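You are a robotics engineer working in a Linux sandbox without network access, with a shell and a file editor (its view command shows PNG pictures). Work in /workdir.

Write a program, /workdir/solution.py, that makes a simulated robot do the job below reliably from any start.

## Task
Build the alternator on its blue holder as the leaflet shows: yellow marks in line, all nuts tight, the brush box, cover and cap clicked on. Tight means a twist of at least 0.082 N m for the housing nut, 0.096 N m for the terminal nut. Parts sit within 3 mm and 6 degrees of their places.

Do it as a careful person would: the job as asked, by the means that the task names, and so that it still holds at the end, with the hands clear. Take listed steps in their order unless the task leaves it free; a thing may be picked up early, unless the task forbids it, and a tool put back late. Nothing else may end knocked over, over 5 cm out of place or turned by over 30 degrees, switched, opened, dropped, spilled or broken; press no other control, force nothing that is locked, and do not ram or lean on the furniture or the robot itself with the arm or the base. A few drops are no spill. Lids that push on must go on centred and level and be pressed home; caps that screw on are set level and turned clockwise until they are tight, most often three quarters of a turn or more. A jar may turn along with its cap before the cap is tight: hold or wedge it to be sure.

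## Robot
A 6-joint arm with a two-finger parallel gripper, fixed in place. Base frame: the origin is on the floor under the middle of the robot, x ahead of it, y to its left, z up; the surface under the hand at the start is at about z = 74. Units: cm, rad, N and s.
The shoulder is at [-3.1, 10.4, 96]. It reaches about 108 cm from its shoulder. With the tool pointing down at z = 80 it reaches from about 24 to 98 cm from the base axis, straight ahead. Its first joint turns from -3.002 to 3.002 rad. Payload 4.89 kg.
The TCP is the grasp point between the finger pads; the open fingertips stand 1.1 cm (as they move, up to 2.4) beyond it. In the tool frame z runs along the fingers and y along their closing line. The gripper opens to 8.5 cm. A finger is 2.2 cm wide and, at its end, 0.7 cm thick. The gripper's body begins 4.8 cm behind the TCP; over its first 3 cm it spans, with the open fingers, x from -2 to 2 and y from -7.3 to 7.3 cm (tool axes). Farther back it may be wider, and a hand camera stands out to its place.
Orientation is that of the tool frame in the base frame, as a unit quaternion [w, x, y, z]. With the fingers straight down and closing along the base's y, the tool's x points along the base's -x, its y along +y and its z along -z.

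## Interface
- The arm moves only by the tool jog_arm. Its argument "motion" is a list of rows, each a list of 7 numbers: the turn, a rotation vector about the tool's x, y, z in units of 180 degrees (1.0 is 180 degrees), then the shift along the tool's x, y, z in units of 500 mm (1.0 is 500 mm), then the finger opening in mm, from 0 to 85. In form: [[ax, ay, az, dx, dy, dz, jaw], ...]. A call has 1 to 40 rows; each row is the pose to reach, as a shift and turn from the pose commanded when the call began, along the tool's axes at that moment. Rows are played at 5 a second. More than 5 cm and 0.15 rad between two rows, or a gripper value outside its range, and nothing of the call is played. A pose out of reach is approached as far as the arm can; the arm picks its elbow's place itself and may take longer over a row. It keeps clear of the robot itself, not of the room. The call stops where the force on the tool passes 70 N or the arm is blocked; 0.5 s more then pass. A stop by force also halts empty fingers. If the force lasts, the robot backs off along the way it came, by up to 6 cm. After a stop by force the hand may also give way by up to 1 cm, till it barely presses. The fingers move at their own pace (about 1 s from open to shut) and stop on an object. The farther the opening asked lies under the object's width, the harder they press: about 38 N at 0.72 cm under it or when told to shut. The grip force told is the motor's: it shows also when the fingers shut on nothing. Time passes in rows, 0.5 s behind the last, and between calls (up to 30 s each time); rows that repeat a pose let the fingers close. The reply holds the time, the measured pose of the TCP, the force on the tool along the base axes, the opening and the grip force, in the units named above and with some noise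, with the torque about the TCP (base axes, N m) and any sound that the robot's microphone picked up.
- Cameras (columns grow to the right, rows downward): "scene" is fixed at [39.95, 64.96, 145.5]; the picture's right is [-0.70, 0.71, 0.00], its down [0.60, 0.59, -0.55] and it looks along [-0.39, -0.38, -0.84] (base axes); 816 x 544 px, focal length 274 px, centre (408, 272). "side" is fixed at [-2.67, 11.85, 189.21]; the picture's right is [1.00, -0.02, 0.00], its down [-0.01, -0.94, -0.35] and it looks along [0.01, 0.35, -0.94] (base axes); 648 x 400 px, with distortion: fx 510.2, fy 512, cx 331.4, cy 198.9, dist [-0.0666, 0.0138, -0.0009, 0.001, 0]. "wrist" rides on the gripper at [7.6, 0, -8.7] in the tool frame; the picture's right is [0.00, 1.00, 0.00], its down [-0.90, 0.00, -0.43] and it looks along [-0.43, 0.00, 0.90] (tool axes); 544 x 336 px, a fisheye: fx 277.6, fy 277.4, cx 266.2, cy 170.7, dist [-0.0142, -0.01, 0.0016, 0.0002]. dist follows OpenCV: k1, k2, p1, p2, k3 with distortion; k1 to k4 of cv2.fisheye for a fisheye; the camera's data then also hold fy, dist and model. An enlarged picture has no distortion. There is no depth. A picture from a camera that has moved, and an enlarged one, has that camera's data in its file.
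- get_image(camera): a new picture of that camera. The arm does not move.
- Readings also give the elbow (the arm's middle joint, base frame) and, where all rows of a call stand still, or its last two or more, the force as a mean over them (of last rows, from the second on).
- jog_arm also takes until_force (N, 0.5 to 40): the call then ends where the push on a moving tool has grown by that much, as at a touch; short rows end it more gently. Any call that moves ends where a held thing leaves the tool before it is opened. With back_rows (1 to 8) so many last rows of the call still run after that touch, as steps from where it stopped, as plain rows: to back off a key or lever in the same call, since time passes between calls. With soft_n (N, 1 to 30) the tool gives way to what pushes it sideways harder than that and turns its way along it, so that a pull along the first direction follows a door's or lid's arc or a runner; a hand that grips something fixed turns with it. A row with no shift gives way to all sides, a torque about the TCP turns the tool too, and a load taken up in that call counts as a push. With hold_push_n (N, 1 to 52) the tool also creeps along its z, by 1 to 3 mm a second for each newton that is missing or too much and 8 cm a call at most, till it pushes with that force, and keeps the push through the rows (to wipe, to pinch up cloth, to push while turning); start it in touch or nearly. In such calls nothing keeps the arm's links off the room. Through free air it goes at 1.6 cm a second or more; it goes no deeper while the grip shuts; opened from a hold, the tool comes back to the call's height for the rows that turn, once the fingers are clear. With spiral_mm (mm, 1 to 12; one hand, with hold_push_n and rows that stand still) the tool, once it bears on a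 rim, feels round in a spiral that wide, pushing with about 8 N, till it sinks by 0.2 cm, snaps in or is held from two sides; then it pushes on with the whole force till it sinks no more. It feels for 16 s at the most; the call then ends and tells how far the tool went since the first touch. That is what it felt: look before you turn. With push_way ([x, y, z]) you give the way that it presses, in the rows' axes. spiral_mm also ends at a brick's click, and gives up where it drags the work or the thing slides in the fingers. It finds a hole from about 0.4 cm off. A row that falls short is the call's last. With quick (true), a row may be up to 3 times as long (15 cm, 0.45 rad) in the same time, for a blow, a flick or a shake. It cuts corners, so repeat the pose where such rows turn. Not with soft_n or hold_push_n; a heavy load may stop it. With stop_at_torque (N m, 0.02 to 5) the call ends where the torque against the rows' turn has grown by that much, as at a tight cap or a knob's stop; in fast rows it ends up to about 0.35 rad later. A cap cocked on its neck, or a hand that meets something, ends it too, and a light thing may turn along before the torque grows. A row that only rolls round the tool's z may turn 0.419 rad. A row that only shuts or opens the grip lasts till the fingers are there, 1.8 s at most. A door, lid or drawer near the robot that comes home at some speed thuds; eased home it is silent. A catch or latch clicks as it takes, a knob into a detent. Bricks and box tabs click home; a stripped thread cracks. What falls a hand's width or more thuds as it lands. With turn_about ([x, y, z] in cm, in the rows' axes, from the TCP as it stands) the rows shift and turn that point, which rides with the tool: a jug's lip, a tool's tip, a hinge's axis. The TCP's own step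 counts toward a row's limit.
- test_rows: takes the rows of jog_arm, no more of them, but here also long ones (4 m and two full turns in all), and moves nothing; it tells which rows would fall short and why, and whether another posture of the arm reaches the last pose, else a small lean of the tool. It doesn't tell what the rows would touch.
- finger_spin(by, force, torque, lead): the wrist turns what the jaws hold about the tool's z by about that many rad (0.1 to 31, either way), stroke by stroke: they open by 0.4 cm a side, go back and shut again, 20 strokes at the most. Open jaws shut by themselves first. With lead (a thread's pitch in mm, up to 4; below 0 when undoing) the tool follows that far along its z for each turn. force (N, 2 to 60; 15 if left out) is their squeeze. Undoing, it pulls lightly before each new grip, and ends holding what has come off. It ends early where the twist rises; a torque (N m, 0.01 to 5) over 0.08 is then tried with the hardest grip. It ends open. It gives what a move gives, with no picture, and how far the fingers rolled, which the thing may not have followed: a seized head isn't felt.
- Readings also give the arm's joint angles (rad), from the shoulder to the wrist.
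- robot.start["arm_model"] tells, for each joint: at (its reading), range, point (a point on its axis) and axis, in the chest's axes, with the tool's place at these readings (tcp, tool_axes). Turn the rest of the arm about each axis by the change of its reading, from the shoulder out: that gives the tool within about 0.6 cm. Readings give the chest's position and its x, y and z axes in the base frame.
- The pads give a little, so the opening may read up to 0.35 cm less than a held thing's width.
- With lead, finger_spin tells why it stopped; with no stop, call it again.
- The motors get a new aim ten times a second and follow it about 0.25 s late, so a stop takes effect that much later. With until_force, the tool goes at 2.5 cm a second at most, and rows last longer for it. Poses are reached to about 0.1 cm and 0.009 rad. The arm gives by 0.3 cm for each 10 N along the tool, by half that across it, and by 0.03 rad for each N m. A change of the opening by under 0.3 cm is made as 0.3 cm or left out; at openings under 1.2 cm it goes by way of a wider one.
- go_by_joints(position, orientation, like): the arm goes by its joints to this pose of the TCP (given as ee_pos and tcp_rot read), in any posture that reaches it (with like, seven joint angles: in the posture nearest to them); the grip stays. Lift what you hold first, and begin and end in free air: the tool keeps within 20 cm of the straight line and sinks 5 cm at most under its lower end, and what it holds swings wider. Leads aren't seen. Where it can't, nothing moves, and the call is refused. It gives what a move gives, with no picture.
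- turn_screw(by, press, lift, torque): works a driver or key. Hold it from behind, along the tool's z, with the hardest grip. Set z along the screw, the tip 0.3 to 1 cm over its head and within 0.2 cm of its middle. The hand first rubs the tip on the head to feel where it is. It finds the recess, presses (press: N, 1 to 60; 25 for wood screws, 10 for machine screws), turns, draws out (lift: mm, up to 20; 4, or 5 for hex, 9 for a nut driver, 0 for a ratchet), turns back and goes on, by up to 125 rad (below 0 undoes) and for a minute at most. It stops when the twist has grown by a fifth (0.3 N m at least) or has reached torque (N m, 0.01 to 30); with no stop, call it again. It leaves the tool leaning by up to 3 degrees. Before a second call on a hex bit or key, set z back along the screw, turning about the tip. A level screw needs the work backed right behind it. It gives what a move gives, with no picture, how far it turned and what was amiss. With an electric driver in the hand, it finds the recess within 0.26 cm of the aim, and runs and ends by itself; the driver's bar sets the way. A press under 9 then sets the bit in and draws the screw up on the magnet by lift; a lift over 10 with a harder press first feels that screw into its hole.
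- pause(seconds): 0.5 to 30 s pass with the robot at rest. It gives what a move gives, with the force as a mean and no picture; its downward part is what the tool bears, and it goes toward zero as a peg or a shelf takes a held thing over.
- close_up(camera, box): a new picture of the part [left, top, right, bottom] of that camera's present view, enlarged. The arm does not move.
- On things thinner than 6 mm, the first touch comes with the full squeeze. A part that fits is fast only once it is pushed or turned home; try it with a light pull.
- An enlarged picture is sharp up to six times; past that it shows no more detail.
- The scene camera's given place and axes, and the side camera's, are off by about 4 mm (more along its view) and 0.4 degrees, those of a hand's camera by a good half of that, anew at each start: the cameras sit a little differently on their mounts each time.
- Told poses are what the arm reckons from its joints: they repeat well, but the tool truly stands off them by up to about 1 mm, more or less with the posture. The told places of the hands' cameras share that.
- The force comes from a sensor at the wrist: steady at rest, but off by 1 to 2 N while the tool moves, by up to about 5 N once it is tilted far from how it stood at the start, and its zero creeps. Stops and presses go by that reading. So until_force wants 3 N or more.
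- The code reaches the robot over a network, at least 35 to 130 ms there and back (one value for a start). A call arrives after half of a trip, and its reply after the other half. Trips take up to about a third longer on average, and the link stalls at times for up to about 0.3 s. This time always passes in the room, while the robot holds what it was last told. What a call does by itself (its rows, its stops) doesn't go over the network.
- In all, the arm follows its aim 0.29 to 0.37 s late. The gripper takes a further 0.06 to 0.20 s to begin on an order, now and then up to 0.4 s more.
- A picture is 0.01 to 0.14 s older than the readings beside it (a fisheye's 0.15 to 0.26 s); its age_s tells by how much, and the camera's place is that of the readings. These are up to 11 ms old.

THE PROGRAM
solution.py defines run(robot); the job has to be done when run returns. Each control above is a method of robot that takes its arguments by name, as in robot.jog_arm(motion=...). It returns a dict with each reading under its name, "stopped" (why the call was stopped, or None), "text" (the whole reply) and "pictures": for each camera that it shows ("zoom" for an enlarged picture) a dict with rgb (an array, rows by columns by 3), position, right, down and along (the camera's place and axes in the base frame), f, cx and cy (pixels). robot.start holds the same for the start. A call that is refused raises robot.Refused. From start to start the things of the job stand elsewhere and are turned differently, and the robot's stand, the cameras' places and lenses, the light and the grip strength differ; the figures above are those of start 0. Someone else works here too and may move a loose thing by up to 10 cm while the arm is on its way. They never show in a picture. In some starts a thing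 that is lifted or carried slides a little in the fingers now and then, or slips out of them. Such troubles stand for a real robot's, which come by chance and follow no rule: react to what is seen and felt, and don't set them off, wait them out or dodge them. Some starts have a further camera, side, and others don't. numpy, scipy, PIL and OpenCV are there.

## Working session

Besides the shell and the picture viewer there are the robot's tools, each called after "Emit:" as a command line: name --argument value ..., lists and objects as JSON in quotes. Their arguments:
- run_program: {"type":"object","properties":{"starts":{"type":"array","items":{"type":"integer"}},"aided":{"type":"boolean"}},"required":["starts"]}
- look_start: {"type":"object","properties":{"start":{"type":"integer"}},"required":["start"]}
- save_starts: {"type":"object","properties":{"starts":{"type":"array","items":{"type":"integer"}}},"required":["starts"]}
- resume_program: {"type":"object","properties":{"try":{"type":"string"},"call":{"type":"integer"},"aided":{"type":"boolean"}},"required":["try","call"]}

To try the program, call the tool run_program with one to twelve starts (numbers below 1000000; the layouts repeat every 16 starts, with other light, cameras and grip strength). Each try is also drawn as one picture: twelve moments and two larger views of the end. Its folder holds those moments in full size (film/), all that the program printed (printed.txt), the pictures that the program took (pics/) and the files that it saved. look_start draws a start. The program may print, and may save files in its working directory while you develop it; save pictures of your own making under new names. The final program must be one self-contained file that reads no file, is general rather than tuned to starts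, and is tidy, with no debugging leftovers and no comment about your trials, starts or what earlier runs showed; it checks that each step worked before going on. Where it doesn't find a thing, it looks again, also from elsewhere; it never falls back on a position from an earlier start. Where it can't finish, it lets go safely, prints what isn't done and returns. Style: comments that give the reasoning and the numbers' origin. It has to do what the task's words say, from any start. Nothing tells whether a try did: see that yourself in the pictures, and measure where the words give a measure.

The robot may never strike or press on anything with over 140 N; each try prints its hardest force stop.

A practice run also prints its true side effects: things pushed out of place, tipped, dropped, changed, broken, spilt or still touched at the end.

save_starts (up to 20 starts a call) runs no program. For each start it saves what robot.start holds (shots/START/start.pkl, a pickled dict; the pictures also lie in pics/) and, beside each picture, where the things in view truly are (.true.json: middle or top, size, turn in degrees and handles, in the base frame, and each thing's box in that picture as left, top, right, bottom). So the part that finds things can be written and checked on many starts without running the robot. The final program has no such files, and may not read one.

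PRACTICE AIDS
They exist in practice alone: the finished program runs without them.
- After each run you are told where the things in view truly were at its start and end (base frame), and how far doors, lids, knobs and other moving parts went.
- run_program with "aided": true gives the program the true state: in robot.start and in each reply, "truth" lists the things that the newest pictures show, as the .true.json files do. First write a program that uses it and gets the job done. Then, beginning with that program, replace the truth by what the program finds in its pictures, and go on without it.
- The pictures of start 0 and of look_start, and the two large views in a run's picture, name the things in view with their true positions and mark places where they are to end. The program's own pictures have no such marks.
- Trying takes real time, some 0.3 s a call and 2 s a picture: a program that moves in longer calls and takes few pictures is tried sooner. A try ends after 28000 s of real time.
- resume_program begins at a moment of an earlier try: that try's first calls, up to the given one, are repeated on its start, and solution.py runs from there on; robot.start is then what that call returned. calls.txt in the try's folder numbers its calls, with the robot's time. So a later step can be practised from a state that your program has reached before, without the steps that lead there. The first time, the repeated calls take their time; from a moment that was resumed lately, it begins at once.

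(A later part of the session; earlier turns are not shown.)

```bash
cd /workdir && cat src/a_head.py src/b_shapes.py
```

```text
"""Builds the small alternator on its blue holder, in the leaflet's order.

Units are cm, rad and N.  Each part has a frame of its own: the origin lies on its axis at the
height of its foot, and once it is built in, its yellow mark points along -y and the holder's
thick pin stands on +x.  All sizes were measured on enlarged pictures of the parts.
"""
import contextlib
import functools
import itertools
import math

import cv2
import numpy as np
from scipy.spatial.distance import cdist
from scipy.spatial.transform import Rotation

PI = math.pi
UP = np.array([0.0, 0.0, 1.0])


def wrap(angle):
    return (angle + PI) % (2 * PI) - PI


def turn(vector):
    return Rotation.from_rotvec(vector).as_matrix()


def rotvec(matrix):
    return Rotation.from_matrix(matrix).as_rotvec()


def heading(angle):
    return np.array([math.cos(angle), math.sin(angle), 0.0])


def every(step, first=0.0):
    """Angles all round."""
    return first + np.arange(round(2 * PI / step)) * step


def ramp(value, zero, one):
    return np.clip((value - zero) / (one - zero), 0, 1)


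def norm(vector):
    return float(np.linalg.norm(vector))


class Pose:
    """A frame: its origin p and its axes, the columns of R."""

    def __init__(self, p=(0, 0, 0), R=None):
        self.p = np.array(p, float)
        self.R = np.eye(3) if R is None else np.array(R, float)

    @staticmethod
    def level(p, yaw=0.0):
        return Pose(p, turn(yaw * UP))

    def __matmul__(self, other):
        return Pose(self.p + self.R @ other.p, self.R @ other.R)

    def inverse(self):
        return Pose(-self.R.T @ self.p, self.R.T)

    def out(self, points):
        """Points of this frame, in the outer one."""
        return np.asarray(points, float) @ self.R.T + self.p

    def into(self, points):
        return (np.asarray(points, float) - self.p) @ self.R

    def shifted(self, by):
        return Pose(self.p + by, self.R)

    def raised(self, by):
        return self.shifted(by * UP)

    @property
    def yaw(self):
        return math.atan2(self.R[1, 0] - self.R[0, 1], self.R[0, 0] + self.R[1, 1])

    @property
    def tilt(self):
        return math.acos(min(1.0, max(-1.0, self.R[2, 2])))


class Trouble(Exception):
    """A step did not work out, but may be tried again."""


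class GiveUp(Exception):
    """The job cannot go on."""


# ------------------------------------------------------------------------------------------
# Outlines: the edges of each part that show in a picture
# ------------------------------------------------------------------------------------------

class Shape:
    """Edge points with their tangents, and the upright tubes that may hide them."""

    tilt, rest = 0.0, Pose()                    # it stands upright, so this is the part's own frame
    on_bench = (1.0, 1.0, 0.08, 0, 0, 0.2)      # how far a first guess may be off: it is level, its height known

    def __init__(self, spacing, period=2 * PI):
        self.spacing = spacing
        self.period = period            # the turn after which it looks the same; 0 if round
        self.points, self.tangents = np.zeros((0, 3)), np.zeros((0, 3))
        self.walls, self.solids, self.bulk = [], [], []

    def _add(self, points, tangents):
        self.points = np.vstack([self.points, points])
        self.tangents = np.vstack([self.tangents, tangents])
        return self

    def ring(self, r, z, at=(0, 0), middle=0.0, span=2 * PI):
        n = max(math.ceil(r * span / self.spacing), math.ceil(2 * span))
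        a = middle + span * ((np.arange(n) + 0.5) / n - 0.5)
        return self._add(np.c_[at[0] + r * np.cos(a), at[1] + r * np.sin(a), np.full(n, z)],
                         np.c_[-np.sin(a), np.cos(a), np.zeros(n)])

    def line(self, a, b):
        way = np.subtract(b, a)
        n = math.ceil(norm(way) / self.spacing)
        return self._add(a + np.outer((np.arange(n) + 0.5) / n, way), np.tile(way / norm(way), (n, 1)))

    def lines(self, corners, z, closed=True):
        for a, b in zip(corners, corners[1:] + corners[:closed]):
            self.line((*a, z), (*b, z))
        return self

    def frame(self, corners):
        for a, b in zip(corners, corners[1:] + corners[:1]):
            self.line(a, b)
        return self

    def wall(self, r, low, high, at=(0, 0)):
        """An upright cylinder, of which the two flanks show."""
        heights = np.linspace(low, high, max(3, math.ceil((high - low) / self.spacing / 1.5)))
        self.walls.append((np.array(at, float), r, heights))
        return self

    def solid(self, r, low, high, at=(0, 0), bore=-1.0):
        self.solids.append((np.array(at, float), r, bore, low, high))
        if bore < 3.0:
            return self.column(r, high, at)
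        # The fingers fit into so wide a bore: only its wall and its floor are in their way.
        for a in every(0.6 * (r - bore) / r):
            self.column(0.55 * (r - bore), high, (r + bore) / 2 * heading(a))
        return self.column(r, low, at)

    def column(self, r, top, at=(0, 0)):
        """Room that the hand has to keep out of."""
        self.bulk.append((at[0], at[1], r, top))
        return self

    def middle(self):
        return (self.points.min(0) + self.points.max(0)) / 2

    def size(self):
        return float(np.linalg.norm(self.points - self.middle, axis=1).max())

    @property
    def height(self):
        return max(top for *_, top in self.bulk)

    @property
    def fall(self):
        """How far it may fall without tumbling: a wide, flat part farther than others."""
        return 2.0 if self.size > max(1.5, 0.8 * self.height) else 1.3

    def columns(self, pose):
        bulk = np.array(self.bulk)
        tops = pose.out(bulk[:, [0, 1, 3]])
        return np.c_[tops[:, :2], bulk[:, 2], tops[:, 2]]

    def underside(self):
        return np.array([[x, y, 0] + r * heading(k * PI / 4) for x, y, r, _ in self.bulk for k in range(8)])

    def seen_from(self, eye):
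        """The edge points that the part itself leaves free to an eye in its own frame."""
        points, tangents = [self.points], [self.tangents]
        for at, r, z in self.walls:
            way = eye[:2] - at
            for side in (-1, 1):
                a = math.atan2(way[1], way[0]) + side * math.acos(min(1.0, r / norm(way)))
                points.append(np.c_[np.tile(at + r * heading(a)[:2], (len(z), 1)), z])
                tangents.append(np.tile(UP, (len(z), 1)))
        points, tangents = np.vstack(points), np.vstack(tangents)
        way = (eye - points) / np.linalg.norm(eye - points, axis=1, keepdims=True)
        slope, free = way[:, :2], np.ones(len(points), bool)
        for at, r, bore, low, high in self.solids:
            # The sight line is within the tube's height from `first` to `last` cm along it.
            ends = (np.array([[low], [high]]) - points[:, 2]) / (way[:, 2] + 1e-9)
            first, last = np.maximum(ends.min(0), 0.06), ends.max(0)
            foot = points[:, :2] - at
            nearest = np.clip(-(foot * slope).sum(1) / ((slope ** 2).sum(1) + 1e-9),
                              first, np.maximum(first, last))
            off = [np.linalg.norm(foot + slope * t[:, None], axis=1) for t in (nearest, first, last)]
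            free &= ~((last > first) & (off[0] < r - 0.01) & (np.maximum(off[1], off[2]) > bore + 0.01))
        return points[free], tangents[free]


class Toppled(Shape):
    """A part that was spun about its axis, then tilted with its top towards +x.  This frame is level, under it."""

    def __init__(self, upright, tilt, spin=0.0):
        super().__init__(upright.spacing, upright.period if tilt == PI else 2 * PI)
        self.upright, self.tilt, self.spin = upright, tilt, spin
        self.skin = np.array([[*at, z] + r * heading(a) for at, r, _, low, high in upright.solids
                              for z in np.linspace(low, high, 2 + int(high - low)) for a in every(PI / 6)])
        self.rest = self.leaning(tilt)
        self.points = self.rest.out(upright.points)
        for x, y, z in self.rest.out(self.skin):
            self.column(0.4, z, (x, y))
        # So near the bench the hand can swing by a quarter turn only: what is upside down first goes on its side.
        self.halfway = Toppled(upright, PI / 2, spin) if tilt == PI else None

    def leaning(self, tilt):
        """The part's own frame when it touches the bench at that tilt, with its foot where it is now."""
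        R = turn([0, tilt, 0]) @ turn(self.spin * UP)
        return Pose((-self.upright.height / 2 * math.sin(self.tilt), 0, -(self.skin @ R[2]).min()), R)

    def seen_from(self, eye):
        points, tangents = self.upright.seen_from(self.rest.into(eye))
        return self.rest.out(points), tangents @ self.rest.R.T


STUD_ANGLES = np.radians([45.0, 135.0, -141.9, -38.1])
STUDS = [6.155 * heading(a)[:2] for a in STUD_ANGLES]
TERMINAL = np.array([3.345, -1.355])    # the copper stud; the rectifier's peg mirrors it
PEG = TERMINAL * [-1, 1]
REGULATOR_AT = np.array([0.0, -3.64])


def holder_shape():
    s = Shape(0.35)
    s.ring(4.165, 3.52).ring(2.8, 3.52).ring(4.165, 0.59).ring(2.8, 0.59).solid(4.165, 0, 3.52, bore=2.8)
    s.lines([(9.48, 5.49), (-9.48, 5.49), (-9.48, -5.49), (9.48, -5.49)], 0.57)
    for x, r, tip in ((7.2, 0.47, 0.236), (-6.8, 0.307, 0.153)):
        at = (x, 0)
        s.ring(0.79, 3.93, at).wall(0.79, 0.8, 3.7, at).solid(0.79, 0, 3.93, at)
        s.ring(tip, 6.19, at).wall(r, 4.1, 5.5, at).solid(r, 0, 5.9, at).column(r, 6.2, at)
    for x in np.linspace(-8.7, 8.7, 16):
        for y in np.linspace(-4.7, 4.7, 9):
            if abs(x) > 8 or abs(y) > 4:
                s.column(0.9, 1.0 if abs(x) > 7 and abs(y) > 3 else 0.6, (x, y))    # bolts in the corners
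    return s


def block_shape():
    s = Shape(0.3, PI / 2).lines([(4.22, 4.22), (-4.22, 4.22), (-4.22, -4.22), (4.22, -4.22)], 4.5)
    for at in itertools.product(np.linspace(-3.7, 3.7, 10), repeat=2):
        s.column(0.6, 4.6, at)
    return s


def drive_end_shape():
    s = Shape(0.3)
    s.ring(5.41, 3.39).ring(5.175, 3.39).solid(5.41, 0.3, 3.39, bore=4.7)
    s.ring(2.25, 1.67).ring(1.91, 1.67).ring(0.97, 0.31).solid(2.25, 0, 1.67, bore=1.85)
    for x, hole, end in ((7.2, 0.496, 1.12), (-6.8, 0.33, 0.96)):
        s.ring(hole, 1.59, (x, 0)).ring(end, 1.59, (x, 0), 0 if x > 0 else PI, 2.2)
        s.column(end, 1.6, (x, 0)).column(1.7, 1.6, (0.8 * x, 0))
    for at in STUDS:
        s.wall(0.28, 4.0, 9.4, at).ring(0.19, 9.83, at).solid(0.28, 2, 9.7, at).column(0.8, 3.4, at)
    return s


def slip_ring_end_shape():
    s = Shape(0.22)
    s.ring(1.456, 4.62).ring(0.85, 4.62).solid(1.456, 0, 4.62, bore=0.85).column(5.41, 3.55)
    for a, span in ((0, 0.8), (PI / 2, 1.0), (PI, 0.8), (-PI / 2, 1.25)):
        s.ring(5.39, 3.55, middle=a + (0.06 * math.cos(a)), span=span)
    for a, at in zip(STUD_ANGLES, STUDS):
        s.ring(0.34, 3.55, at).ring(0.745, 3.55, at, a, 2.4).column(0.8, 3.55, at)
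    s.wall(0.284, 3.8, 9.6, TERMINAL).ring(0.21, 10.0, TERMINAL).solid(0.284, 0, 9.85, TERMINAL)
    s.wall(0.244, 3.7, 4.6, PEG)
    for x in (-1.1, 1.1):
        s.wall(0.19, 3.7, 4.4, REGULATOR_AT + [x, 0])
    return s


def rectifier_shape():
    s = Shape(0.2)
    s.ring(2.38, 0.87, middle=PI / 2, span=3.3).ring(4.585, 0.87, middle=PI / 2, span=3.3)
    s.ring(0.84, 1.87, TERMINAL).ring(0.34, 1.87, TERMINAL).solid(0.84, 0, 1.87, TERMINAL)
    s.ring(0.84, 0.76, PEG).ring(0.3, 0.76, PEG).column(0.84, 0.8, PEG)
    for a in np.linspace(-0.1, PI + 0.1, 11):
        s.column(1.2, 1.2, 3.5 * heading(a))
    for k in range(6):
        diode = 3.095 * heading(PI / 2 + (k - 2.5) * 0.544)
        s.ring(0.583, 1.0, diode).ring(0.42, 1.18, diode)
    return s


def regulator_shape():
    s = Shape(0.1, PI)
    s.lines([(1.7, 0.695), (-1.7, 0.695), (-1.7, -0.695), (1.7, -0.695)], 0.895).solid(0.78, 0, 1.7)
    for x in (-1.1, 1.1):
        s.ring(0.238, 0.895, (x, 0)).column(0.9, 0.9, (x, 0))
    for k in range(4):
        for side in (-0.05, 0.05):
            x = (k - 1.5) * 0.298 + side
            s.lines([(x, -0.5), (x, 0.5)], 1.94, closed=False)
    return s


def fallen_regulator(tilt):
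    s = Shape(0.1, PI).solid(0.695, 0, 1.94)
    for x in (-1.0, 1.0):
        s.solid(0.69, 0.01, 0.89, (x, 0))
    if tilt == PI:
        s.lines([(1.7, 0.695), (-1.7, 0.695), (-1.7, -0.695), (1.7, -0.695)], 0.0)
        s.ring(0.238, 0.0, (1.1, 0)).ring(0.238, 0.0, (-1.1, 0))
    else:
        s.frame([(1.7, 0.695, 0), (-1.7, 0.695, 0), (-1.7, 0.695, 0.895), (1.7, 0.695, 0.895)])
    return Toppled(s, tilt, PI / 2)


def brush_box_shape():
    s = Shape(0.1)
    s.ring(1.14, 1.9).ring(1.14, 0.0).wall(1.14, 0.2, 1.6).solid(1.14, 0, 1.9).solid(0.85, 0, 1.6, (0, -1.7))
    s.lines([(0.8, -1.1), (0.8, -2.557), (-0.8, -2.557), (-0.8, -1.1)], 1.63, closed=False)
    for x in (-1, 1):
        s.lines([(x * 0.265, -1.17), (x * 0.531, -1.17), (x * 0.531, -2.35), (x * 0.265, -2.35)], 1.765)
    return s


def fallen_brush_box(tilt, side=1):
    s = Shape(0.1).ring(1.14, 0.0).solid(1.14, 0, 1.9).solid(0.8, 0, 1.6, (0, -1.7))
    if tilt == PI:
        s.lines([(0.8, -0.9), (0.8, -2.557), (-0.8, -2.557), (-0.8, -0.9)], 0.0, closed=False)
        return Toppled(s, tilt)
    x = -0.8 * side
    s.ring(1.14, 1.9).wall(1.14, 0.2, 1.7).frame([(x, -0.85, 0), (x, -2.557, 0), (x, -2.557, 1.63), (x, -0.85, 1.63)])
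    return Toppled(s, tilt, PI / 2 - side * (PI / 2 - 0.135))


def cover_shape():
    s = Shape(0.3)
    s.ring(5.196, 3.42).ring(5.196, 0.0).solid(5.196, 0, 3.42)
    s.ring(1.683, 3.42).ring(1.683, 4.4).ring(1.5, 4.63).solid(1.683, 0, 4.4)
    s.spacing = 0.12    # the hole and the mark are all that tell how it is turned
    s.ring(0.76, 3.42, TERMINAL)
    return s.lines([(0.46, -3.9), (-0.46, -3.9), (-0.46, -5.12), (0.46, -5.12)], 3.42)


def nut_shape(flats, height, sides=False):
    s = Shape(0.07, PI / 3)
    corners = [flats / math.sqrt(3) * heading(a)[:2] for a in every(PI / 3, PI / 6)]
    s.lines(corners, height - 0.09)
    for corner in corners if sides else ():
        s.line((*corner, 0.1), (*corner, height - 0.1))
    return s.ring(0.369, height).ring(flats / 2, 0.0).solid(flats / 2, 0, height - 0.09)


def bearing_shape(outer, seal_out, seal_in, bore, height, sides=False):
    s = Shape(0.15, 0)
    for r in (outer, seal_out, seal_in, bore):
        s.ring(r, height)
    if sides:
        s.spacing = 0.06
        s.ring(outer + 0.02, 0.06).wall(outer + 0.02, 0.15, height - 0.15).solid(outer + 0.02, 0, height - 0.06)
    return s.column(outer, height)


def stator_shape():
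    s = Shape(0.35, 0)
    s.ring(4.99, 3.41).ring(4.99, 1.0).ring(3.836, 3.41).ring(3.836, 1.0).wall(4.99, 1.1, 3.3)
    s.ring(4.564, 4.34).ring(3.983, 4.34)
    return s.solid(4.99, 1.0, 3.41, bore=3.836).solid(4.564, 0, 4.34, bore=3.983)


def rotor_shape():
    s = Shape(0.14, 0)
    s.on_bench = (1.0, 1.0, 0.4, 0, 0, 0)       # in the wooden block's hole it stands 0.3 cm higher
    s.ring(0.36, 13.79).wall(0.591, 9.7, 13.3).solid(0.591, 8.7, 13.5)
    s.ring(0.881, 9.51).ring(0.881, 8.7).solid(0.881, 8.7, 9.51)
    s.ring(0.6, 0.0).wall(0.745, 0.3, 4.2).solid(0.7, 0.1, 4.5)
    s.spacing = 0.25
    for z in (12.02, 12.29, 12.73, 13.03, 13.48):       # the slip rings
        s.ring(0.6, z)
    s.spacing = 0.4
    return s.ring(3.7, 7.8).wall(3.74, 5.2, 7.4).solid(3.68, 5.45, 7.8).solid(2.8, 4.5, 8.68).column(3.8, 8.7)


def cap_shape():
    s = Shape(0.08, 0).ring(0.447, 1.524).ring(0.745, 1.22).ring(0.745, 0.06).wall(0.745, 0.1, 1.1)
    return s.solid(0.745, 0, 1.22).solid(0.55, 0, 1.42)


def bush_shape():
    s = Shape(0.1, 0).ring(1.042, 2.325).ring(0.338, 2.325).ring(1.042, 1.61).ring(0.674, 0.05)
    return s.wall(0.674, 0.1, 1.4).solid(1.042, 1.61, 2.325).solid(0.674, 0, 1.61)


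def sleeve_shape():
    return Shape(0.12, 0).ring(1.642, 0.85).ring(0.979, 0.85).ring(1.642, 0.02).solid(1.642, 0, 0.85)


def fallen_sleeve(tilt):
    s = Shape(0.12, 0).ring(1.642, 0.0).ring(1.42, 0.0).ring(1.642, 0.85)
    if tilt == PI:
        return Toppled(s.ring(0.979, 0.7).solid(1.642, 0, 0.85, bore=1.42), tilt)
    return Toppled(s.ring(0.979, 0.85).wall(1.642, 0.1, 0.75).solid(1.642, 0, 0.85), tilt)


LARGE_BEARING, SMALL_BEARING = (1.724, 1.479, 1.0, 0.754, 1.06), (1.376, 1.19, 0.821, 0.633, 0.76)

SHAPES = {
    "holder": holder_shape(),
    "block": block_shape(),
    "drive end housing": drive_end_shape(),
    "large bearing": bearing_shape(*LARGE_BEARING),
    "stator": stator_shape(),
    "rotor": rotor_shape(),
    "small bearing": bearing_shape(*SMALL_BEARING),
    "sleeve": sleeve_shape(),
    "slip ring housing": slip_ring_end_shape(),
    "housing nut": nut_shape(1.19, 1.11),
    "rectifier": rectifier_shape(),
    "regulator": regulator_shape(),
    "brush box": brush_box_shape(),
    "cover": cover_shape(),
    "bush": bush_shape(),
    "terminal nut": nut_shape(1.41, 0.9),
    "cap": cap_shape(),
}

# How the tall and the round parts come to rest when they fall over: on two rims, or on a side.
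TOPPLED = {
    "rotor": [Toppled(SHAPES["rotor"], tilt) for tilt in (1.07, PI / 2, 2.07)],
    "housing nut": [Toppled(nut_shape(1.19, 1.11, sides=True), PI / 2)],
    "sleeve": [fallen_sleeve(PI / 2), fallen_sleeve(PI)],
    "regulator": [fallen_regulator(PI / 2), fallen_regulator(PI)],
    "brush box": [fallen_brush_box(PI / 2), fallen_brush_box(PI / 2, -1), fallen_brush_box(PI)],
    "bush": [Toppled(SHAPES["bush"], 1.35), Toppled(SHAPES["bush"], PI)],
    "terminal nut": [Toppled(nut_shape(1.41, 0.9, sides=True), PI / 2)],
    "cap": [Toppled(SHAPES["cap"], PI / 2), Toppled(SHAPES["cap"], PI)],
}

# On a slant a bearing's face is foreshortened, and its side tells more.
SLANTED = {**SHAPES, "large bearing": bearing_shape(*LARGE_BEARING, sides=True),
           "small bearing": bearing_shape(*SMALL_BEARING, sides=True)}


def postures(name, shapes=SHAPES):
    return [shapes[name], *TOPPLED.get(name, ())]
```

```bash
cd /workdir && cat src/e_part.py src/f_scout.py
```

```text
# ------------------------------------------------------------------------------------------
# The parts: where the fingers take them and where they belong
# ------------------------------------------------------------------------------------------

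class Grip:
    """Where the fingers take a part: its width there, their tips' height, and the hand's yaws."""

    def __init__(self, width, tips, yaws=(0.0,), at=(0, 0), spare=1.2):
        self.width, self.tips, self.yaws, self.at, self.spare = width, tips, yaws, at, spare

    def hand(self, yaw, lean=0.0):
        """The hand in the part's frame.  It leans about the closing line, so the pads stay flat on the part."""
        tips = hand_pose((*self.at, self.tips + 0.4 * abs(math.sin(lean))), yaw) @ Pose(R=turn([0, lean, 0]))
        # When leaning, the tips' low corner comes 0.4 cm from the part's middle, or it would miss a flat part.
        return tips @ Pose((0.7 * np.sign(lean), 0, -tip_reach(self.width)))


TERMINAL_WAY = math.atan2(TERMINAL[1], TERMINAL[0])
SQUARE = every(PI / 2)                      # between the four studs
PAST_TERMINAL = every(PI, TERMINAL_WAY)     # the hand's narrow side towards the terminal stud

# The first grip is the one to build with; the others serve to fetch a part from an awkward place.
GRIPS = {
    "drive end housing": [Grip(4.5, 0.65, SQUARE, spare=1.0), Grip(0.56, 7.0, every(PI / 6), STUDS[0]),
                          Grip(0.56, 7.0, every(PI / 6), STUDS[2])],
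    "large bearing": [Grip(3.5, 0.45)],
    # Too wide to span.  Its weight prises the fingers off its wall unless they reach far down the core.
    "stator": [Grip(1.25, 1.15, every(PI), (0, 4.36), spare=1.4)],
    "rotor": [Grip(1.2, 9.9, spare=2.0)],
    "small bearing": [Grip(2.8, 0.2)],
    "sleeve": [Grip(3.3, 0.2)],
    "slip ring housing": [Grip(2.9, 3.7, PAST_TERMINAL), Grip(0.57, 6.5, every(PI / 12), TERMINAL, spare=1.6)],
    "housing nut": [Grip(1.19, 0.25, [PI / 2], spare=1.0), Grip(1.19, 0.65, [PI / 2], spare=0.8)],
    "regulator": [Grip(1.39, 0.25)],
    "rectifier": [Grip(1.68, 1.2, every(PI / 6), TERMINAL)],
    "brush box": [Grip(3.7, 1.0, every(PI), (0, -0.71)),
                  Grip(2.28, 0.4, np.add.outer(every(PI, PI / 2), [-0.4, -0.2, 0, 0.2, 0.4]).ravel(), spare=1.0)],
    "cover": [Grip(3.37, 3.55, PAST_TERMINAL), Grip(3.37, 3.55, every(PI / 12))],
    "bush": [Grip(2.08, 1.65)],
    "terminal nut": [Grip(1.41, 0.45, [PI / 2], spare=1.0)],          # high, to clear the cover's boss
    "cap": [Grip(1.49, 0.4)],
}

# A toppled part is taken across its axis: its width there, and that point in its own frame.
TOPPLED_GRIPS = {"rotor": (1.2, (0, 0, 12.0)), "sleeve": (3.3, (0, 0, 0.42)), "housing nut": (1.37, (0, 0, 0.55)),
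                 "regulator": (3.4, (0, 0, 0.45)), "brush box": (3.7, (0, -0.71, 0.85)), "bush": (2.08, (0, 0, 1.9)),
                 "terminal nut": (1.63, (0, 0, 0.45)), "cap": (1.49, (0, 0, 0.8))}

# Where each part belongs: the height of its foot over the holder's, its place, how it may be
# turned (for round parts: the hand's yaw), and from how high above it is lowered.
SEATS = {
    "drive end housing": (3.6, (0, 0), [0.0], 3.0),
    "large bearing": (4.05, (0, 0), SQUARE, 2.0),
    "stator": (5.55, (0, 0), SQUARE, 8.5),
    "rotor": (1.05, (0, 0), SQUARE, 9.0),
    "small bearing": (10.5, (0, 0), SQUARE, 5.0),
    "sleeve": (10.55, (0, 0), SQUARE, 5.0),
    "slip ring housing": (8.47, (0, 0), [0.0], 7.0),
    "housing nut": (12.02, None, None, 3.0),
    "regulator": (12.03, REGULATOR_AT, every(PI), 1.8),
    "rectifier": (12.03, (0, 0), [0.0], 8.2),
    "brush box": (13.1, (0, 0), [0.0], 2.6),
    "cover": (12.03, (0, 0), [0.0], 4.2),
    "bush": (14.0, TERMINAL, PAST_TERMINAL, 6.2),
    "terminal nut": (16.3, TERMINAL, None, 4.0),
    "cap": (17.48, TERMINAL, PAST_TERMINAL, 3.0),
}


class Part:
    def __init__(self, name, pose=None):
        self.name, self.pose = name, pose
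        self.shape = SHAPES[name]
        self.built = False
        self.stud, self.tight = None, False     # of a nut
        self.missed = []                        # places where a close look did not find it

    def grips(self):
        if not self.shape.tilt:
            return GRIPS[self.name]
        width, point = TOPPLED_GRIPS[self.name]
        x, y, z = self.shape.rest.out(point)
        return [Grip(width, max(0.15, z - 1.0), every(PI), (x, y), spare=1.6)]

    def tipped(self):
        """Its shape once the hand has tipped it towards upright."""
        return self.shape.tilt and self.shape.halfway or SHAPES[self.name]

    def in_the_way(self, grip, points):
        """Whether the part's own studs, or the body of a toppled rotor, would meet those points of the hand."""
        own = SHAPES[self.name].columns(Pose())
        if self.shape.tilt:
            return gap(self.shape.rest.into(points), own[own[:, 2] > 2]) < 0.2
        return gap(points, own[(own[:, 3] > grip.tips + 3) & (np.linalg.norm(own[:, :2] - grip.at, axis=1) > 1)]) < 0.4

    def columns(self):
        return self.shape.columns(self.pose)

    def footprint(self, margin):
        """Circles round it.  The taller it is, the farther its image spreads in slanting views."""
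        columns = self.columns()
        return np.c_[columns[:, :2], columns[:, 2] + margin + 0.15 * np.minimum(columns[:, 3] - self.pose.p[2], 5)]

    def alike(self):
        """All the poses in which it stands just the same."""
        return [self.pose @ Pose.level((0, 0, 0), a) for a in every(self.shape.period or PI / 12)]

    def stand_ins(self):
        """Level poses about the middle of a small part that lies awkwardly, each with what speaks against it.

        Upright fingers can pinch it as if it lay so; best low down, and along the line about which it tilts."""
        if self.shape.period or self.shape.size > 2.5:
            return []
        half = self.shape.height / 2
        return [(Pose.level(self.pose.out([0, 0, half]) + (up - half) * UP, a),
                 1.5 * up + 2 * abs(self.pose.R[:, 2] @ heading(a + PI / 2)))
                for up in (0.0, 0.15, 0.3, 0.45) for a in every(PI / 18)]


# ------------------------------------------------------------------------------------------
# Scouting: the holder, the camera's true place, the parts and all else on the bench
# ------------------------------------------------------------------------------------------

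SURVEY_HEIGHT = 34.0    # clear of the leaflet, which is 26 cm tall
LEAFLET_SAFE = 28.0


class Scout:
    """Arm and eye, with what they know of the bench."""

    def __init__(self, robot):
        self.robot = robot
        self.arm = Arm(robot)
        self.eye = Eye(robot, self.arm)
        self.bench = 74.0
        self.holder = Part("holder")
        self.parts = [Part(name) for name in LOOKS for _ in range(4 if name == "housing nut" else 1)]
        # Columns for all that is no part of this job.  Until it is charted, it may be anywhere.
        self.others = np.array([[0.0, 0.0, 200.0, self.bench + LEAFLET_SAFE]])
        self.spots = self.wood = None
        self.held = self.in_hand = None     # the part in the fingers, and its pose in the tool frame

    def standing(self, but=None):
        return [part for part in [self.holder] + self.parts if part.pose and part not in (but, self.held)]

    def columns(self, but=None):
        return np.vstack([self.others] + [part.columns() for part in self.standing(but)])

    def obstacles(self):
        """The columns, and the bench itself as one more, which may be passed a little nearer."""
        return np.vstack([self.columns(), [0.0, 0.0, 200.0, self.bench - 0.5]])

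    def plan(self, goal, then=()):
        load = self.in_hand.out(self.held.shape.underside()) if self.held else np.zeros((0, 3))
        # What slides in the fingers sags, the more the farther it sticks out.
        load = np.vstack([load, load + np.outer(0.5 * np.linalg.norm(load[:, :2], axis=1), UP)])
        # Someone may have moved a loose part by 10 cm: long ways keep that far from the tall ones if they can.
        doubts = [[*part.pose.p[:2], 16.0, part.pose.p[2] + part.shape.height] for part in self.standing()
                  if part.shape.height > 8 and not part.built and norm((goal.p - self.arm.aim.p)[:2]) > 20]
        return (doubts and self.arm.plan(goal, np.vstack([self.obstacles(), doubts]), load, then)
                or self.arm.plan(goal, self.obstacles(), load, then))

    def go(self, goal):
        self.arm.follow(self.plan(goal))

    def go_to_any(self, goals):
        """To the first of the goals that the arm has a way to.  Tells whether there was one."""
        for goal in goals:
            path = self.arm.reaches(goal) and self.plan(goal)
            if path:
                self.arm.follow(path)
                return True
        return False

    def drawn_back(self, hand, opening=WIDE_OPEN):
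        """The hand, drawn back along its fingers until it is 2 cm clear of everything."""
        points, columns = hand_points(round(opening, 1), 1.5), self.obstacles()
        for _ in range(30):
            if lift_needed(hand.out(points), columns) < 0.05:
                break
            hand = hand @ Pose((0, 0, -1.0))
        return hand

    def find_holder(self):
        arm, pictures = self.arm, self.robot.start["pictures"]
        for swing in (0.7, -1.4, 0.7):
            for spot in itertools.islice(blue_spots(pictures, arm.shoulder, self.bench), 3):
                hand = arm.rolled(spot + SURVEY_HEIGHT * UP, 1.3)
                if self.go_to_any([hand.shifted(4 * hand.R[:, 0])]):
                    view = self.eye.look(spot, 19)
                    score, pose = find(self.holder.shape, [view], spot, 8.0)
                    note("holder", self.holder, pose, view, score)  #D
                    if score > 0.6:
                        self.holder.pose = pose
                        return
            # The arm itself may have hidden it from the fixed cameras.
            self.go_to_any([self.lookout(55, arm.polar(arm.tool.p)[1] + swing, 0.0)])
            pictures = {name: self.robot.get_image(camera=name)["pictures"][name] for name in pictures}
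        raise Trouble("the blue holder was not found")

    def lookout(self, radius, bearing, roll):
        foot = (self.arm.shoulder + radius * heading(bearing)) * [1, 1, 0]
        return self.arm.rolled(foot + (self.bench + SURVEY_HEIGHT) * UP, roll)

    def look_over(self, spots, roll):
        """Views of all those spots of the bench, from as few places as will do."""
        arm = self.arm
        middle = arm.polar(spots.mean(0))[1]
        hands = [self.lookout(r, middle + a, roll) for r in (49, 58, 67, 76) for a in np.arange(-1.0, 1.01, 0.1)]
        sees = np.array([self.eye.takes_in(hand, spots) for hand in hands])
        chosen, todo = [], sees.any(0)
        while todo.sum() > 0.015 * len(spots):
            # Spots that few places show come first, or they would each need one of their own.
            best = np.argmax((sees[:, todo] / sees[:, todo].sum(0)).sum(1))
            chosen.append(hands[best])
            todo &= ~sees[best]
        chosen.sort(key=lambda hand: arm.polar(hand.p)[1])
        if chosen and norm(chosen[0].p - arm.tool.p) > norm(chosen[-1].p - arm.tool.p):
            chosen.reverse()
        arm.jaw, views = WIDE_OPEN, []
        for hand in chosen:
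            r, bearing = arm.polar(hand.p)
            if self.go_to_any([hand, self.lookout(r + 8, bearing, roll)]):
                views += self.eye.look_around()
        for k, view in enumerate(views): dump(f"s{CALLS[0]:04d}_{k:02d}", view)  #D
        if not views:
            raise Trouble("the bench could not be looked over")
        return views

    def taken(self, but=None):
        """Circles in which no missing part need be looked for."""
        # The rotor's body stands high enough for a small part to lie beneath it.
        return np.vstack([[[*self.holder.pose.out([x, 0, 0])[:2], 5.4] for x in (-4, 0, 4)]]
                         + [[[*part.pose.p[:2], 1.5]] if part.name == "rotor" else part.footprint(0.35)
                            for part in self.standing(but)])

    def read_bench(self, views):
        chart = Chart(views, self.holder.pose, self.spots, self.wood)
        for part in self.parts:
            part.pose = None
        for part in self.parts:
            _, part.pose = chart.pick(part.name, [part.shape], self.taken())
        known = np.vstack([self.taken()] + [part.footprint(1.2) for part in self.standing()])
        others = chart.obstacles(known)
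        # Beyond the bench's front edge no wood shows either, but nothing stands there.
        self.others = others[np.linalg.norm(others[:, :2] - self.arm.shoulder[:2], axis=1) > 24]
        say("missing", [part.name for part in self.parts if not part.pose])  #D

    def survey(self):
        self.find_holder()
        # The kit is laid out within an arm's length of its holder.
        spots = self.holder.pose.out([(x, y, 0) for x in range(-45, 46, 3) for y in range(-28, 31, 3)])
        self.spots = spots[[24 < self.arm.polar(spot)[0] < 104 for spot in spots]]
        views = self.look_over(self.spots, 1.3)
        self.wood = wood_tint(views, self.spots)
        self.read_bench(views)
        self.calibrate()
        for view in views:
            view.correct(self.eye.fix)
        self.read_bench(views)
        for part in self.parts:
            if not part.pose:       # if it stays hidden, it is looked for again when its turn comes
                self.search_on_bench(part, self.spots)

    def perched(self, part):
        """Whether it lies on something else than the bare bench.  The holder's plate is 0.57 cm thick."""
        return part.pose.p[2] > self.bench + 0.45 or part.pose.tilt > 0.06

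    def look_from_sides(self, point, radius, height):
        """Two pictures of a place, from opposite sides."""
        arm, views = self.arm, []
        arm.jaw = WIDE_OPEN
        for roll in sorted((-1.4, 1.4), key=lambda roll: abs(roll - arm.roll(arm.tool))):
            hand = arm.rolled([*point[:2], height], roll)
            if self.go_to_any([self.drawn_back(hand.shifted(-back * hand.R[:, 0])) for back in (3, 6, 0)]):
                arm.rest()
                views.append(self.eye.look(point, radius))
        return views

    def search_on_things(self, part, last):
        """Looks for a part on whatever stands under the pose from which it fell.  Tells whether it lies there."""
        size, columns = SHAPES[part.name].size, self.columns(but=part)
        under = columns[np.linalg.norm(columns[:, :2] - last.p[:2], axis=1) < columns[:, 2] + size + 2]
        top = min(under[:, 3].max(initial=0.0), last.p[2] + 0.3)
        if top < self.bench + 0.3:
            return False
        part.pose = Pose.level([*last.p[:2], top], last.yaw)
        views = self.look_from_sides(np.r_[last.p[:2], (top + self.bench) / 2 + 1], 7 + size, top + 7 + 1.5 * size)
        for k, view in enumerate(views): dump(f"p{CALLS[0]:04d}_{k}", view, part=part.name, last=(last.p, last.R), heights=(self.bench, top))  #D
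        twins = [other.pose.p for other in self.standing(part) if other.name == part.name]
        found = []
        for radius, shape in itertools.product((2.5, 7.0), postures(part.name, SLANTED)):
            if all(score < 0.65 for score, *_ in found):
                fits = find_anyhow(shape, views, last, radius, (self.bench, top))
                found += [(score, pose, shape) for score, pose in fits if all(norm(pose.p - p) > 1.0 for p in twins)]
        score, pose, shape = max(found, key=lambda entry: entry[0], default=(0.0, None, None))
        for k, view in enumerate(views): pose and note(f"perch{k}", type("P", (), dict(name=part.name, shape=shape)), pose, view, score, quiet=k)  #D
        if score < 0.35:
            return False
        views = self.look_from_sides(pose.out(shape.middle), size + 1.2, pose.p[2] + shape.height + 3 + 1.2 * size)
        if not views:
            return False
        shape = shape if pose.tilt > 0.7 or shape.tilt else SHAPES[part.name]
        score, pose = best_of(shape, [fit(shape, pose.raised(high), views, (0.2, 0.2, 0.3, 0.1, 0.1, 0.1))
                                      for high in (0.0, 0.25, -0.25)], views)
        for k, view in enumerate(views): note(f"perchclose{k}", type("P", (), dict(name=part.name, shape=shape)), pose, view, score, quiet=k)  #D
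        # The rings of the parts beneath lend a small outline up to 0.5 of false support, a large one far less.
        if score < (0.45 if size > 4 else 0.58):
            return False
        part.shape, part.pose = shape if shape.tilt else SHAPES[part.name], pose
        return True

    def search_on_bench(self, part, spots):
        """Looks for a part on those spots of the bench, from two sides.  Tells whether it lies there."""
        # A place that two close looks have refuted is not the part's, whatever it seems from afar.
        refuted = [[*p[:2], 1.5] for p in part.missed if sum(norm(p - q) < 1.5 for q in part.missed) > 1]
        taken, views = np.vstack([self.taken(but=part), *refuted]), []
        for roll in (-1.3, 1.3):
            views += self.look_over(spots, roll)
            shape, pose = Chart(views, self.holder.pose, spots, self.wood).pick(part.name, postures(part.name), taken)
            say("search", part.name, shape.tilt, pose and (pose.p, pose.yaw))  #D
            if pose:
                charted, part.shape, part.pose = not part.pose, shape, pose
                if charted:     # as an unknown thing, which it is no longer
                    own = part.footprint(1.2)
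                    self.others = self.others[(cdist(self.others[:, :2], own[:, :2]) > own[:, 2]).all(1)]
                return True
        return False

    def search_for(self, part):
        """Looks for a part that is not where it was: under that place, round it, then everywhere."""
        if part.pose:
            last, steps = part.pose, np.arange(-12.0, 12.1, 3.0)
            foot = last.p * [1, 1, 0] + self.bench * UP
            if self.perched(part) and self.search_on_things(part, last):
                return
            part.pose = Pose.level(foot, last.yaw)
            if self.search_on_bench(part, foot + [(x, y, 0) for x in steps for y in steps if math.hypot(x, y) < 13.5]):
                return
        if not (self.search_on_bench(part, self.spots) or self.search_on_things(part, self.holder.pose.raised(18))):
            raise GiveUp(f"the {part.name} was not found")

    def calibrate(self):
        """Finds the holder's exact pose, and how the camera really sits on the hand."""
        arm, holder = self.arm, self.holder
        views = []
        # Opposite rolls tell the camera's offset, two heights its aim, two distances its roll.
        for roll, height, back in ((2.35, 12, 0), (0.8, 24, -4), (-0.8, 12, 4), (-2.35, 24, 2)):
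            hand = arm.rolled(holder.pose.p + height * UP, roll)
            self.go(self.drawn_back(hand.shifted(hand.R[:, 0] * (back - 4))))
            arm.rest()
            views.append(self.eye.look(holder.pose.p + 3 * UP, 9.0))
        # Pictures do not tell the camera's height over the fingertips; a touch on the ring does.
        arm.jaw = 0.0
        around = np.vstack([self.columns(but=holder), holder.columns()[holder.columns()[:, 3] > self.bench + 3.7]])
        spots = [holder.pose @ hand_pose(3.48 * heading(a) + (3.52 + tip_reach(0)) * UP, yaw)
                 for a in every(PI / 4) for yaw in every(PI / 4)]
        spot = max(filter(arm.reaches, spots), key=lambda spot: gap(spot.out(hand_points(0.0)), around)
                   - 0.1 * abs(arm.roll(spot) - arm.roll(arm.tool)))
        self.go(spot.raised(2.0))
        if arm.feel(spot.raised(-1.0), 4.0, 0.15):
            raise GiveUp("the holder's ring was not felt")
        self.bench = holder.pose.p[2] + arm.tool.p[2] - spot.p[2]
        arm.move(spot.raised(4.0))
        # Only its two unlike pins tell the holder's ends apart, so both ways round are tried.
        fits = []
        for flip in (0.0, PI):
            pose, fix = Pose.level([*holder.pose.p[:2], self.bench], holder.pose.yaw + flip), Pose()
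            for view in views:
                view.correct(fix)
            for windows in ((0.8, 0.5, 0.3, 0.2, 0.12), (0.1, 0.07, 0.05, 0.04)):
                pose, fix = fit(holder.shape, pose, views, (1, 1, 0.01, 0.003, 0.003, 0.1), windows, fix=fix)
            fits.append((mean_support(holder.shape, pose, views), pose, fix))
        score, holder.pose, self.eye.fix = max(fits, key=lambda entry: entry[0])
        say("calibrated", [round(entry[0], 3) for entry in fits], holder.pose.p, holder.pose.yaw, self.eye.fix.p, rotvec(self.eye.fix.R))  #D
        if score < 0.5:
            raise GiveUp("the holder could not be measured")
```

```bash
cd /workdir && cat src/g_hand.py
```

```text
# ------------------------------------------------------------------------------------------
# Handling: taking a part, carrying it and setting it down
# ------------------------------------------------------------------------------------------

class Gone(Trouble):
    """The part is not where it was."""


class Choice:
    """One way to take a part, and the hand's path from there if it has to be stood up."""

    def __init__(self, pose, grip, in_part, lean):
        self.pose = self.frame = pose       # the part's own pose, and the one for which the hand is set
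        self.grip, self.lean = grip, lean
        self.hand, self.over = pose @ in_part, pose @ in_part.raised(1.5)
        self.wide = round(grip.width + grip.spare, 1)
        self.tipping = []


class Handler(Scout):
    def __init__(self, robot):
        super().__init__(robot)
        self.grip = self.in_camera = self.held_support = None

    def look_at(self, part, pose, margin):
        return self.eye.look(pose.out(part.shape.middle), part.shape.size + margin)

    def finished(self):
        """The room that the alternator will take up."""
        return np.vstack([SHAPES[name].columns(self.holder.pose.raised(SEATS[name][0]))
                          for name in ("drive end housing", "slip ring housing", "cover")])

    def room(self, hand, points, columns):
        """How near hand and arm come to anything at a pose; below zero if the arm cannot take it."""
        arm = self.arm
        # With its wrist nearer than 33 cm, the arm comes close to the robot's body.
        cramped = max(0.0, 33 - arm.polar(hand.out([0, 0, -24.2]))[0])
        if not arm.reaches(hand) or cramped > 4:
            return -1.0
        links = arm.links(hand)
        return min(gap(hand.out(points), columns), gap(links, columns), links[:, 2].min() - self.bench - 1.0,
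                   1.3 - 0.2 * cramped)

    def tipping(self, part, choice, columns):
        """The path on which the hand stands a toppled part up, and the room along it."""
        shape, then = part.shape, part.tipped()
        in_part = (choice.pose @ shape.rest).inverse() @ choice.hand
        points = hand_points(choice.wide, 1.5)
        clear = np.where(points[:, 2] < -2, 1.0, 0.15)      # of the bench, for knuckles and fingertips
        options = [(-1.0, [])]
        # The heavy rotor should pivot on its foot; where there is no room for that, the foot is dragged.
        for drag in (0.0, 0.5, 1.0):
            path = []
            for tilt in np.linspace(shape.tilt, then.tilt, 2 + int((shape.tilt - then.tilt) / 0.09))[1:]:
                hand = choice.pose @ shape.leaning(tilt) @ in_part
                rise = max(0.25, (self.bench + clear - hand.out(points)[:, 2]).max())
                path.append(hand.shifted(drag * (choice.hand.p - hand.p) * [1, 1, 0] + rise * UP))
            stands = then.columns(path[-1] @ (then.rest @ in_part).inverse())
            # A small part falls by the last rise when it is let go.
            if rise < then.fall and gap(np.c_[stands[:, :2], np.full(len(stands), self.bench)], columns) > 0.7:
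                options.append((min(self.room(hand, points, columns) for hand in path[::-3]) - 0.2 * drag, path))
        return max(options, key=lambda option: option[0])

    def choices(self, part, seats=None, columns=None):
        """The ways to take a part, best first.  With seats: only those, from above, that can build it in."""
        arm, shape, perched, found = self.arm, part.shape, self.perched(part), []
        if seats and shape.tilt:
            return []
        columns = self.columns(but=part) if columns is None else columns
        loose = np.vstack([self.others] + [other.columns() for other in self.standing(part) if not other.built])
        grips, leans = part.grips(), (0.0, 0.2, -0.2, 0.4, -0.4, 0.6, -0.6, 0.8, -0.8, 0.95)
        for grip in grips[:1] if seats else grips:
            for yaw, lean in itertools.product(grip.yaws, leans[:1] if seats else leans):
                in_part, points = grip.hand(yaw, lean), hand_points(round(grip.width + grip.spare, 1))
                if perched:     # then other things may also be in the way of the fingers' closing
                    points = np.vstack([points, hand_points(grip.width)])
                body = in_part.out(points[points[:, 2] < -2])       # knuckles and camera must clear the bench
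                if part.in_the_way(grip, in_part.out(points)) or body[:, 2].min() < 1.5:
                    continue
                if seats and not any(arm.reaches(seat @ in_part) and gap((seat @ in_part).out(points), loose) > 0.5
                                     for seat in seats):
                    continue
                stand_ins = part.stand_ins() if perched and not seats and not lean else []
                for pose, flaw in [(pose, None) for pose in part.alike()] + stand_ins:
                    choice = Choice(pose, grip, in_part, lean)
                    if flaw is not None:
                        choice.pose = part.pose
                    room = self.room(choice.hand, points, columns) if arm.reaches(choice.hand.raised(8)) else -1.0
                    if room > (0.45 if seats else 0.1):
                        merit = room - 1.2 * abs(lean) - (flaw or 0.0)
                        # A hand that leans towards a toppled part's top leans the other way once that stands.
                        after = abs(shape.tilt - part.tipped().tilt - lean * math.cos(yaw))
                        tips = shape.tilt and after < 1.3 and not perched
                        further, path = self.tipping(part, choice, columns) if tips else (0, [])
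                        if further > 0.1:
                            merit, choice.tipping = 3.0 + min(room, further) - 1.2 * max(abs(lean), after), path
                        found.append((merit - 0.1 * abs(arm.roll(choice.hand) - arm.roll(arm.tool)), choice))
        return [choice for _, choice in sorted(found, key=lambda entry: -entry[0])]

    def choose(self, part, seats):
        """The best way that the arm can get to, with the path to where the hand begins to feel its way in."""
        for choice in self.choices(part, seats)[:4 if seats else 12]:
            stage = self.drawn_back(choice.over, choice.wide)
            self.arm.jaw = choice.wide
            path = self.plan(stage, then=[choice.hand] + choice.tipping)
            if path:
                return choice, path
        return None, None

    def inspect(self, part, hand):
        """Measures a loose part closely, with the hand turned as it will be to take it."""
        arm, shape, foot = self.arm, part.shape, part.pose.p * [1, 1, 0] + self.bench * UP
        arm.jaw = WIDE_OPEN
        # Seen from nearly straight above, an error in height does not shift the part.
        distance = 3.5 + 1.2 * shape.size + shape.height - shape.middle[2]
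        turned = arm.rolled(hand.p, math.copysign(2.7, arm.roll(hand)), hand.R[:, 2])
        goals = [self.drawn_back(Pose(part.pose.out(shape.middle), R) @ Pose((-aside, 0, -distance)))
                 for R in (hand.R, turned.R) for aside in (6.5 - 0.5 * shape.size, 1.0, -2.0)]
        near = sorted(goals, key=lambda goal: norm(goal.p - hand.p) > distance + 12)
        if not self.go_to_any(near):
            raise GiveUp(f"the arm cannot get to the {part.name}")
        arm.rest()
        views = [self.look_at(part, part.pose, 1.5)]
        score, pose = find(shape, views, foot, 1.5)
        note("look", part, pose, views[0], score)  #D
        # Upright, a small part's outline fits by 0.9 or more; the rotor's, with its claws, by about 0.65.
        if part.name in TOPPLED and (shape.tilt or score < (0.56 if part.name == "rotor" else 0.75)):
            # A second view, from a little aside, tells how it lies.
            if self.go_to_any([self.drawn_back(arm.aim @ Pose((0, aside, 0))) for aside in (4.5, -4.5)]):
                arm.rest()
                views.append(self.look_at(part, part.pose, 1.5))
            score, pose, shape = max(((*find(shape, views, foot, 1.5), shape) for shape in postures(part.name)),
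                                     key=lambda entry: entry[0])
            note(f"look2_{shape.tilt:.1f}", type("P", (), dict(name=part.name, shape=shape)), pose, views[-1], score)  #D
        if score < 0.5:
            part.missed.append(part.pose.p)
            raise Gone(f"the {part.name} is not where it was")
        part.shape, part.pose = shape, pose

    def take(self, part, seats=None):
        """Takes a part up, and turns it upright if it has toppled.  Returns the way it did, if there was one."""
        arm = self.arm
        choice, path = self.choose(part, seats)
        perched = self.perched(part)    # then it has just been measured from two sides
        for _ in range(2 * bool(choice and not perched)):
            self.inspect(part, choice.hand)
            choice, path = self.choose(part, seats)
            if not choice or not seats or abs(arm.roll(choice.hand) - arm.roll(arm.tool)) < 0.6:
                break
        if not choice:
            return None
        grip, hand, stage = choice.grip, choice.hand, path[-1]
        arm.follow(path)
        if not (arm.feel(choice.over, 6.0, 0.5) if choice.lean else True) or not arm.feel(hand, 6.0, 0.45):
            arm.move(stage, 1.0)
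            raise Trouble(f"the fingers touched something at the {part.name}")
        arm.fingers(grip.width - HARD_GRIP)
        say("gripped", part.name, arm.opening, arm.force, arm.tool.p - hand.p, "lean", choice.lean)  #D
        # The pads give a little; on nothing, the fingers would shut by all that was asked.
        if not -0.4 < arm.opening - grip.width < 0.25 + abs(choice.lean):
            arm.fingers(max(choice.wide, arm.opening + 0.6))
            arm.move(stage, 1.5)
            raise Trouble(f"the fingers did not get the {part.name}")
        view = self.look_at(part, choice.pose, 0.6)
        slack = (0.04, 0.2, part.shape.on_bench[2] / 2, 0.005, 0.005, 0.05)     # the fingers have centred it
        pose = fit(part.shape, choice.pose, [view], slack, axes=arm.tool.R)
        note("grip", part, pose, view, support(part.shape, pose, view), arm.tool.inverse() @ choice.pose, arm.tool.inverse() @ pose)  #D
        if choice.tipping:
            part.shape, pose = part.tipped(), pose @ part.shape.rest @ part.tipped().rest.inverse()
        self.held, self.grip = part, grip
        self.note_hold(pose, view)
        if perched:
            # It may be cocked on a stud or in a bore, so it is levelled as it begins to rise.
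            level = Pose.level(choice.frame.p + (0.8 + part.shape.size * pose.tilt / 2) * UP, choice.frame.yaw)
            arm.follow(arm.line(arm.aim, level @ choice.frame.inverse() @ hand, 0.3, 0.04))
            underside = (arm.aim @ self.in_hand).out(part.shape.underside())
            arm.move(arm.aim.raised(lift_needed(underside, self.columns())), 1.0)
        else:
            arm.follow(choice.tipping or arm.line(arm.aim, choice.over, 0.6) + arm.line(choice.over, stage, 1.5))
        if not self.holding():
            raise Trouble(f"the {part.name} did not come along")
        return choice

    def holding(self):
        return self.held and self.arm.opening > self.grip.width - 0.5

    def note_hold(self, pose, view):
        self.in_hand, self.in_camera = self.arm.tool.inverse() @ pose, view.camera.inverse() @ pose
        self.held_support = support(self.held.shape, pose, view)

    def check_hand(self):
        """Looks whether the held part has slid, and measures it anew if so."""
        shape, tool = self.held.shape, self.arm.tool
        view = self.look_at(self.held, tool @ self.in_hand, 1.0)
        pose = old = view.camera @ self.in_camera
        score = support(shape, pose, view)
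        if score < 0.85 * self.held_support:
            # Between the pads it can only sink, shift along them and swing; a round grip may also turn.
            for swing, sunk in itertools.product((0.0, 0.15, -0.15), np.arange(0.0, 1.7, 0.2)):
                guess = (tool @ Pose(R=turn([0, swing, 0])) @ tool.inverse() @ old).raised(-sunk)
                slid = fit(shape, guess, [view], (0.08, 0.02, 0.2, 0.005, 0.04, 0.04), axes=tool.R)
                if support(shape, slid, view) > score + 0.03:
                    pose, score = slid, support(shape, slid, view)
        note("hand", self.held, pose, view, score, tool.inverse() @ old, tool.inverse() @ pose)  #D
        if score < 0.6 * self.held_support:
            raise Trouble(f"the {self.held.name} no longer sits as it did in the fingers")
        self.note_hold(pose, view)

    def hand_for(self, seat):
        return seat @ self.in_hand.inverse()

    def depth(self, seat):
        """How far the held part still stands over a seat."""
        return (self.arm.tool @ self.in_hand).p[2] - seat.p[2]

    def let_go(self, spare=None):
        self.held.pose, self.held = self.arm.tool @ self.in_hand, None
        self.arm.fingers(self.grip.width + (spare or self.grip.spare))

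    def withdraw(self):
        """Straight up, clear of everything."""
        self.arm.move(self.drawn_back(self.arm.aim.raised(1.5), self.arm.jaw), 1.5)

    def free_places(self, part):
        """Level poses on the bench within easy reach, with room all round, the nearest first."""
        arm = self.arm
        columns = np.vstack([self.columns(but=part), self.finished()])
        spots = self.spots[[42 < arm.polar(spot)[0] < 80 for spot in self.spots]]
        room = (cdist(spots[:, :2], columns[:, :2]) - columns[:, 2]).min(1) - min(part.shape.size, 6.0)
        here = arm.tool @ self.in_hand
        for k in np.argsort(0.05 * np.linalg.norm(spots - here.p, axis=1) - np.minimum(room, 6.0))[:6]:
            swing = arm.polar(spots[k])[1] - arm.polar(here.p)[1]
            for extra in (0.0, 0.8, -0.8, 1.6, -1.6):
                yield Pose.level([*spots[k, :2], self.bench], here.yaw + swing + extra)

    def stand(self, place):
        """Lowers the held part on to the bench beneath it and lets go.  Tells whether it got there."""
        arm, part = self.arm, self.held
        arm.rest()
        with contextlib.suppress(Trouble):
            self.check_hand()
        hand = self.hand_for(place)
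        arm.move(hand.raised(1.6), 0.7)
        arm.feel(hand.raised(-0.5), 4.0, 0.2)
        say("set down", part.name, place.p, self.depth(place))  #D
        if self.depth(place) > part.shape.fall + 0.1:
            arm.move(hand.raised(4.0), 1.0)
            return False
        self.let_go()
        part.pose = Pose.level([*part.pose.p[:2], self.bench], part.pose.yaw)
        self.withdraw()
        return True

    def set_down(self, seats=None):
        """Sets the held part down in a free place where it can be stood up, or taken for those seats."""
        part = self.held
        for place in self.free_places(part):
            hand, part.pose = self.hand_for(place), place
            if self.room(hand.raised(1.0), hand_points(round(self.arm.opening + 1.5, 1)), self.columns()) < 0.5:
                continue
            if part.shape.tilt and not any(choice.tipping for choice in self.choices(part)):
                continue
            if seats and not part.shape.tilt and not self.choices(part, seats):
                continue
            if self.go_to_any([hand.raised(3.0)]) and self.stand(place):
                return
        raise GiveUp(f"there is no place to set the {part.name} down")

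    def shift(self, part, seats):
        """Stands a toppled part up, or brings a part from an awkward place to a free one."""
        choice = self.take(part)
        if not choice:
            # So awkward a place is more likely a false find, and is not tried again.
            part.missed += 2 * [part.pose.p]
            raise Gone(f"the fingers cannot get at what seems to be the {part.name}")
        here = self.arm.tool @ self.in_hand
        if not (choice.tipping and self.stand(Pose.level([*here.p[:2], self.bench], here.yaw))):
            self.set_down(seats)
```

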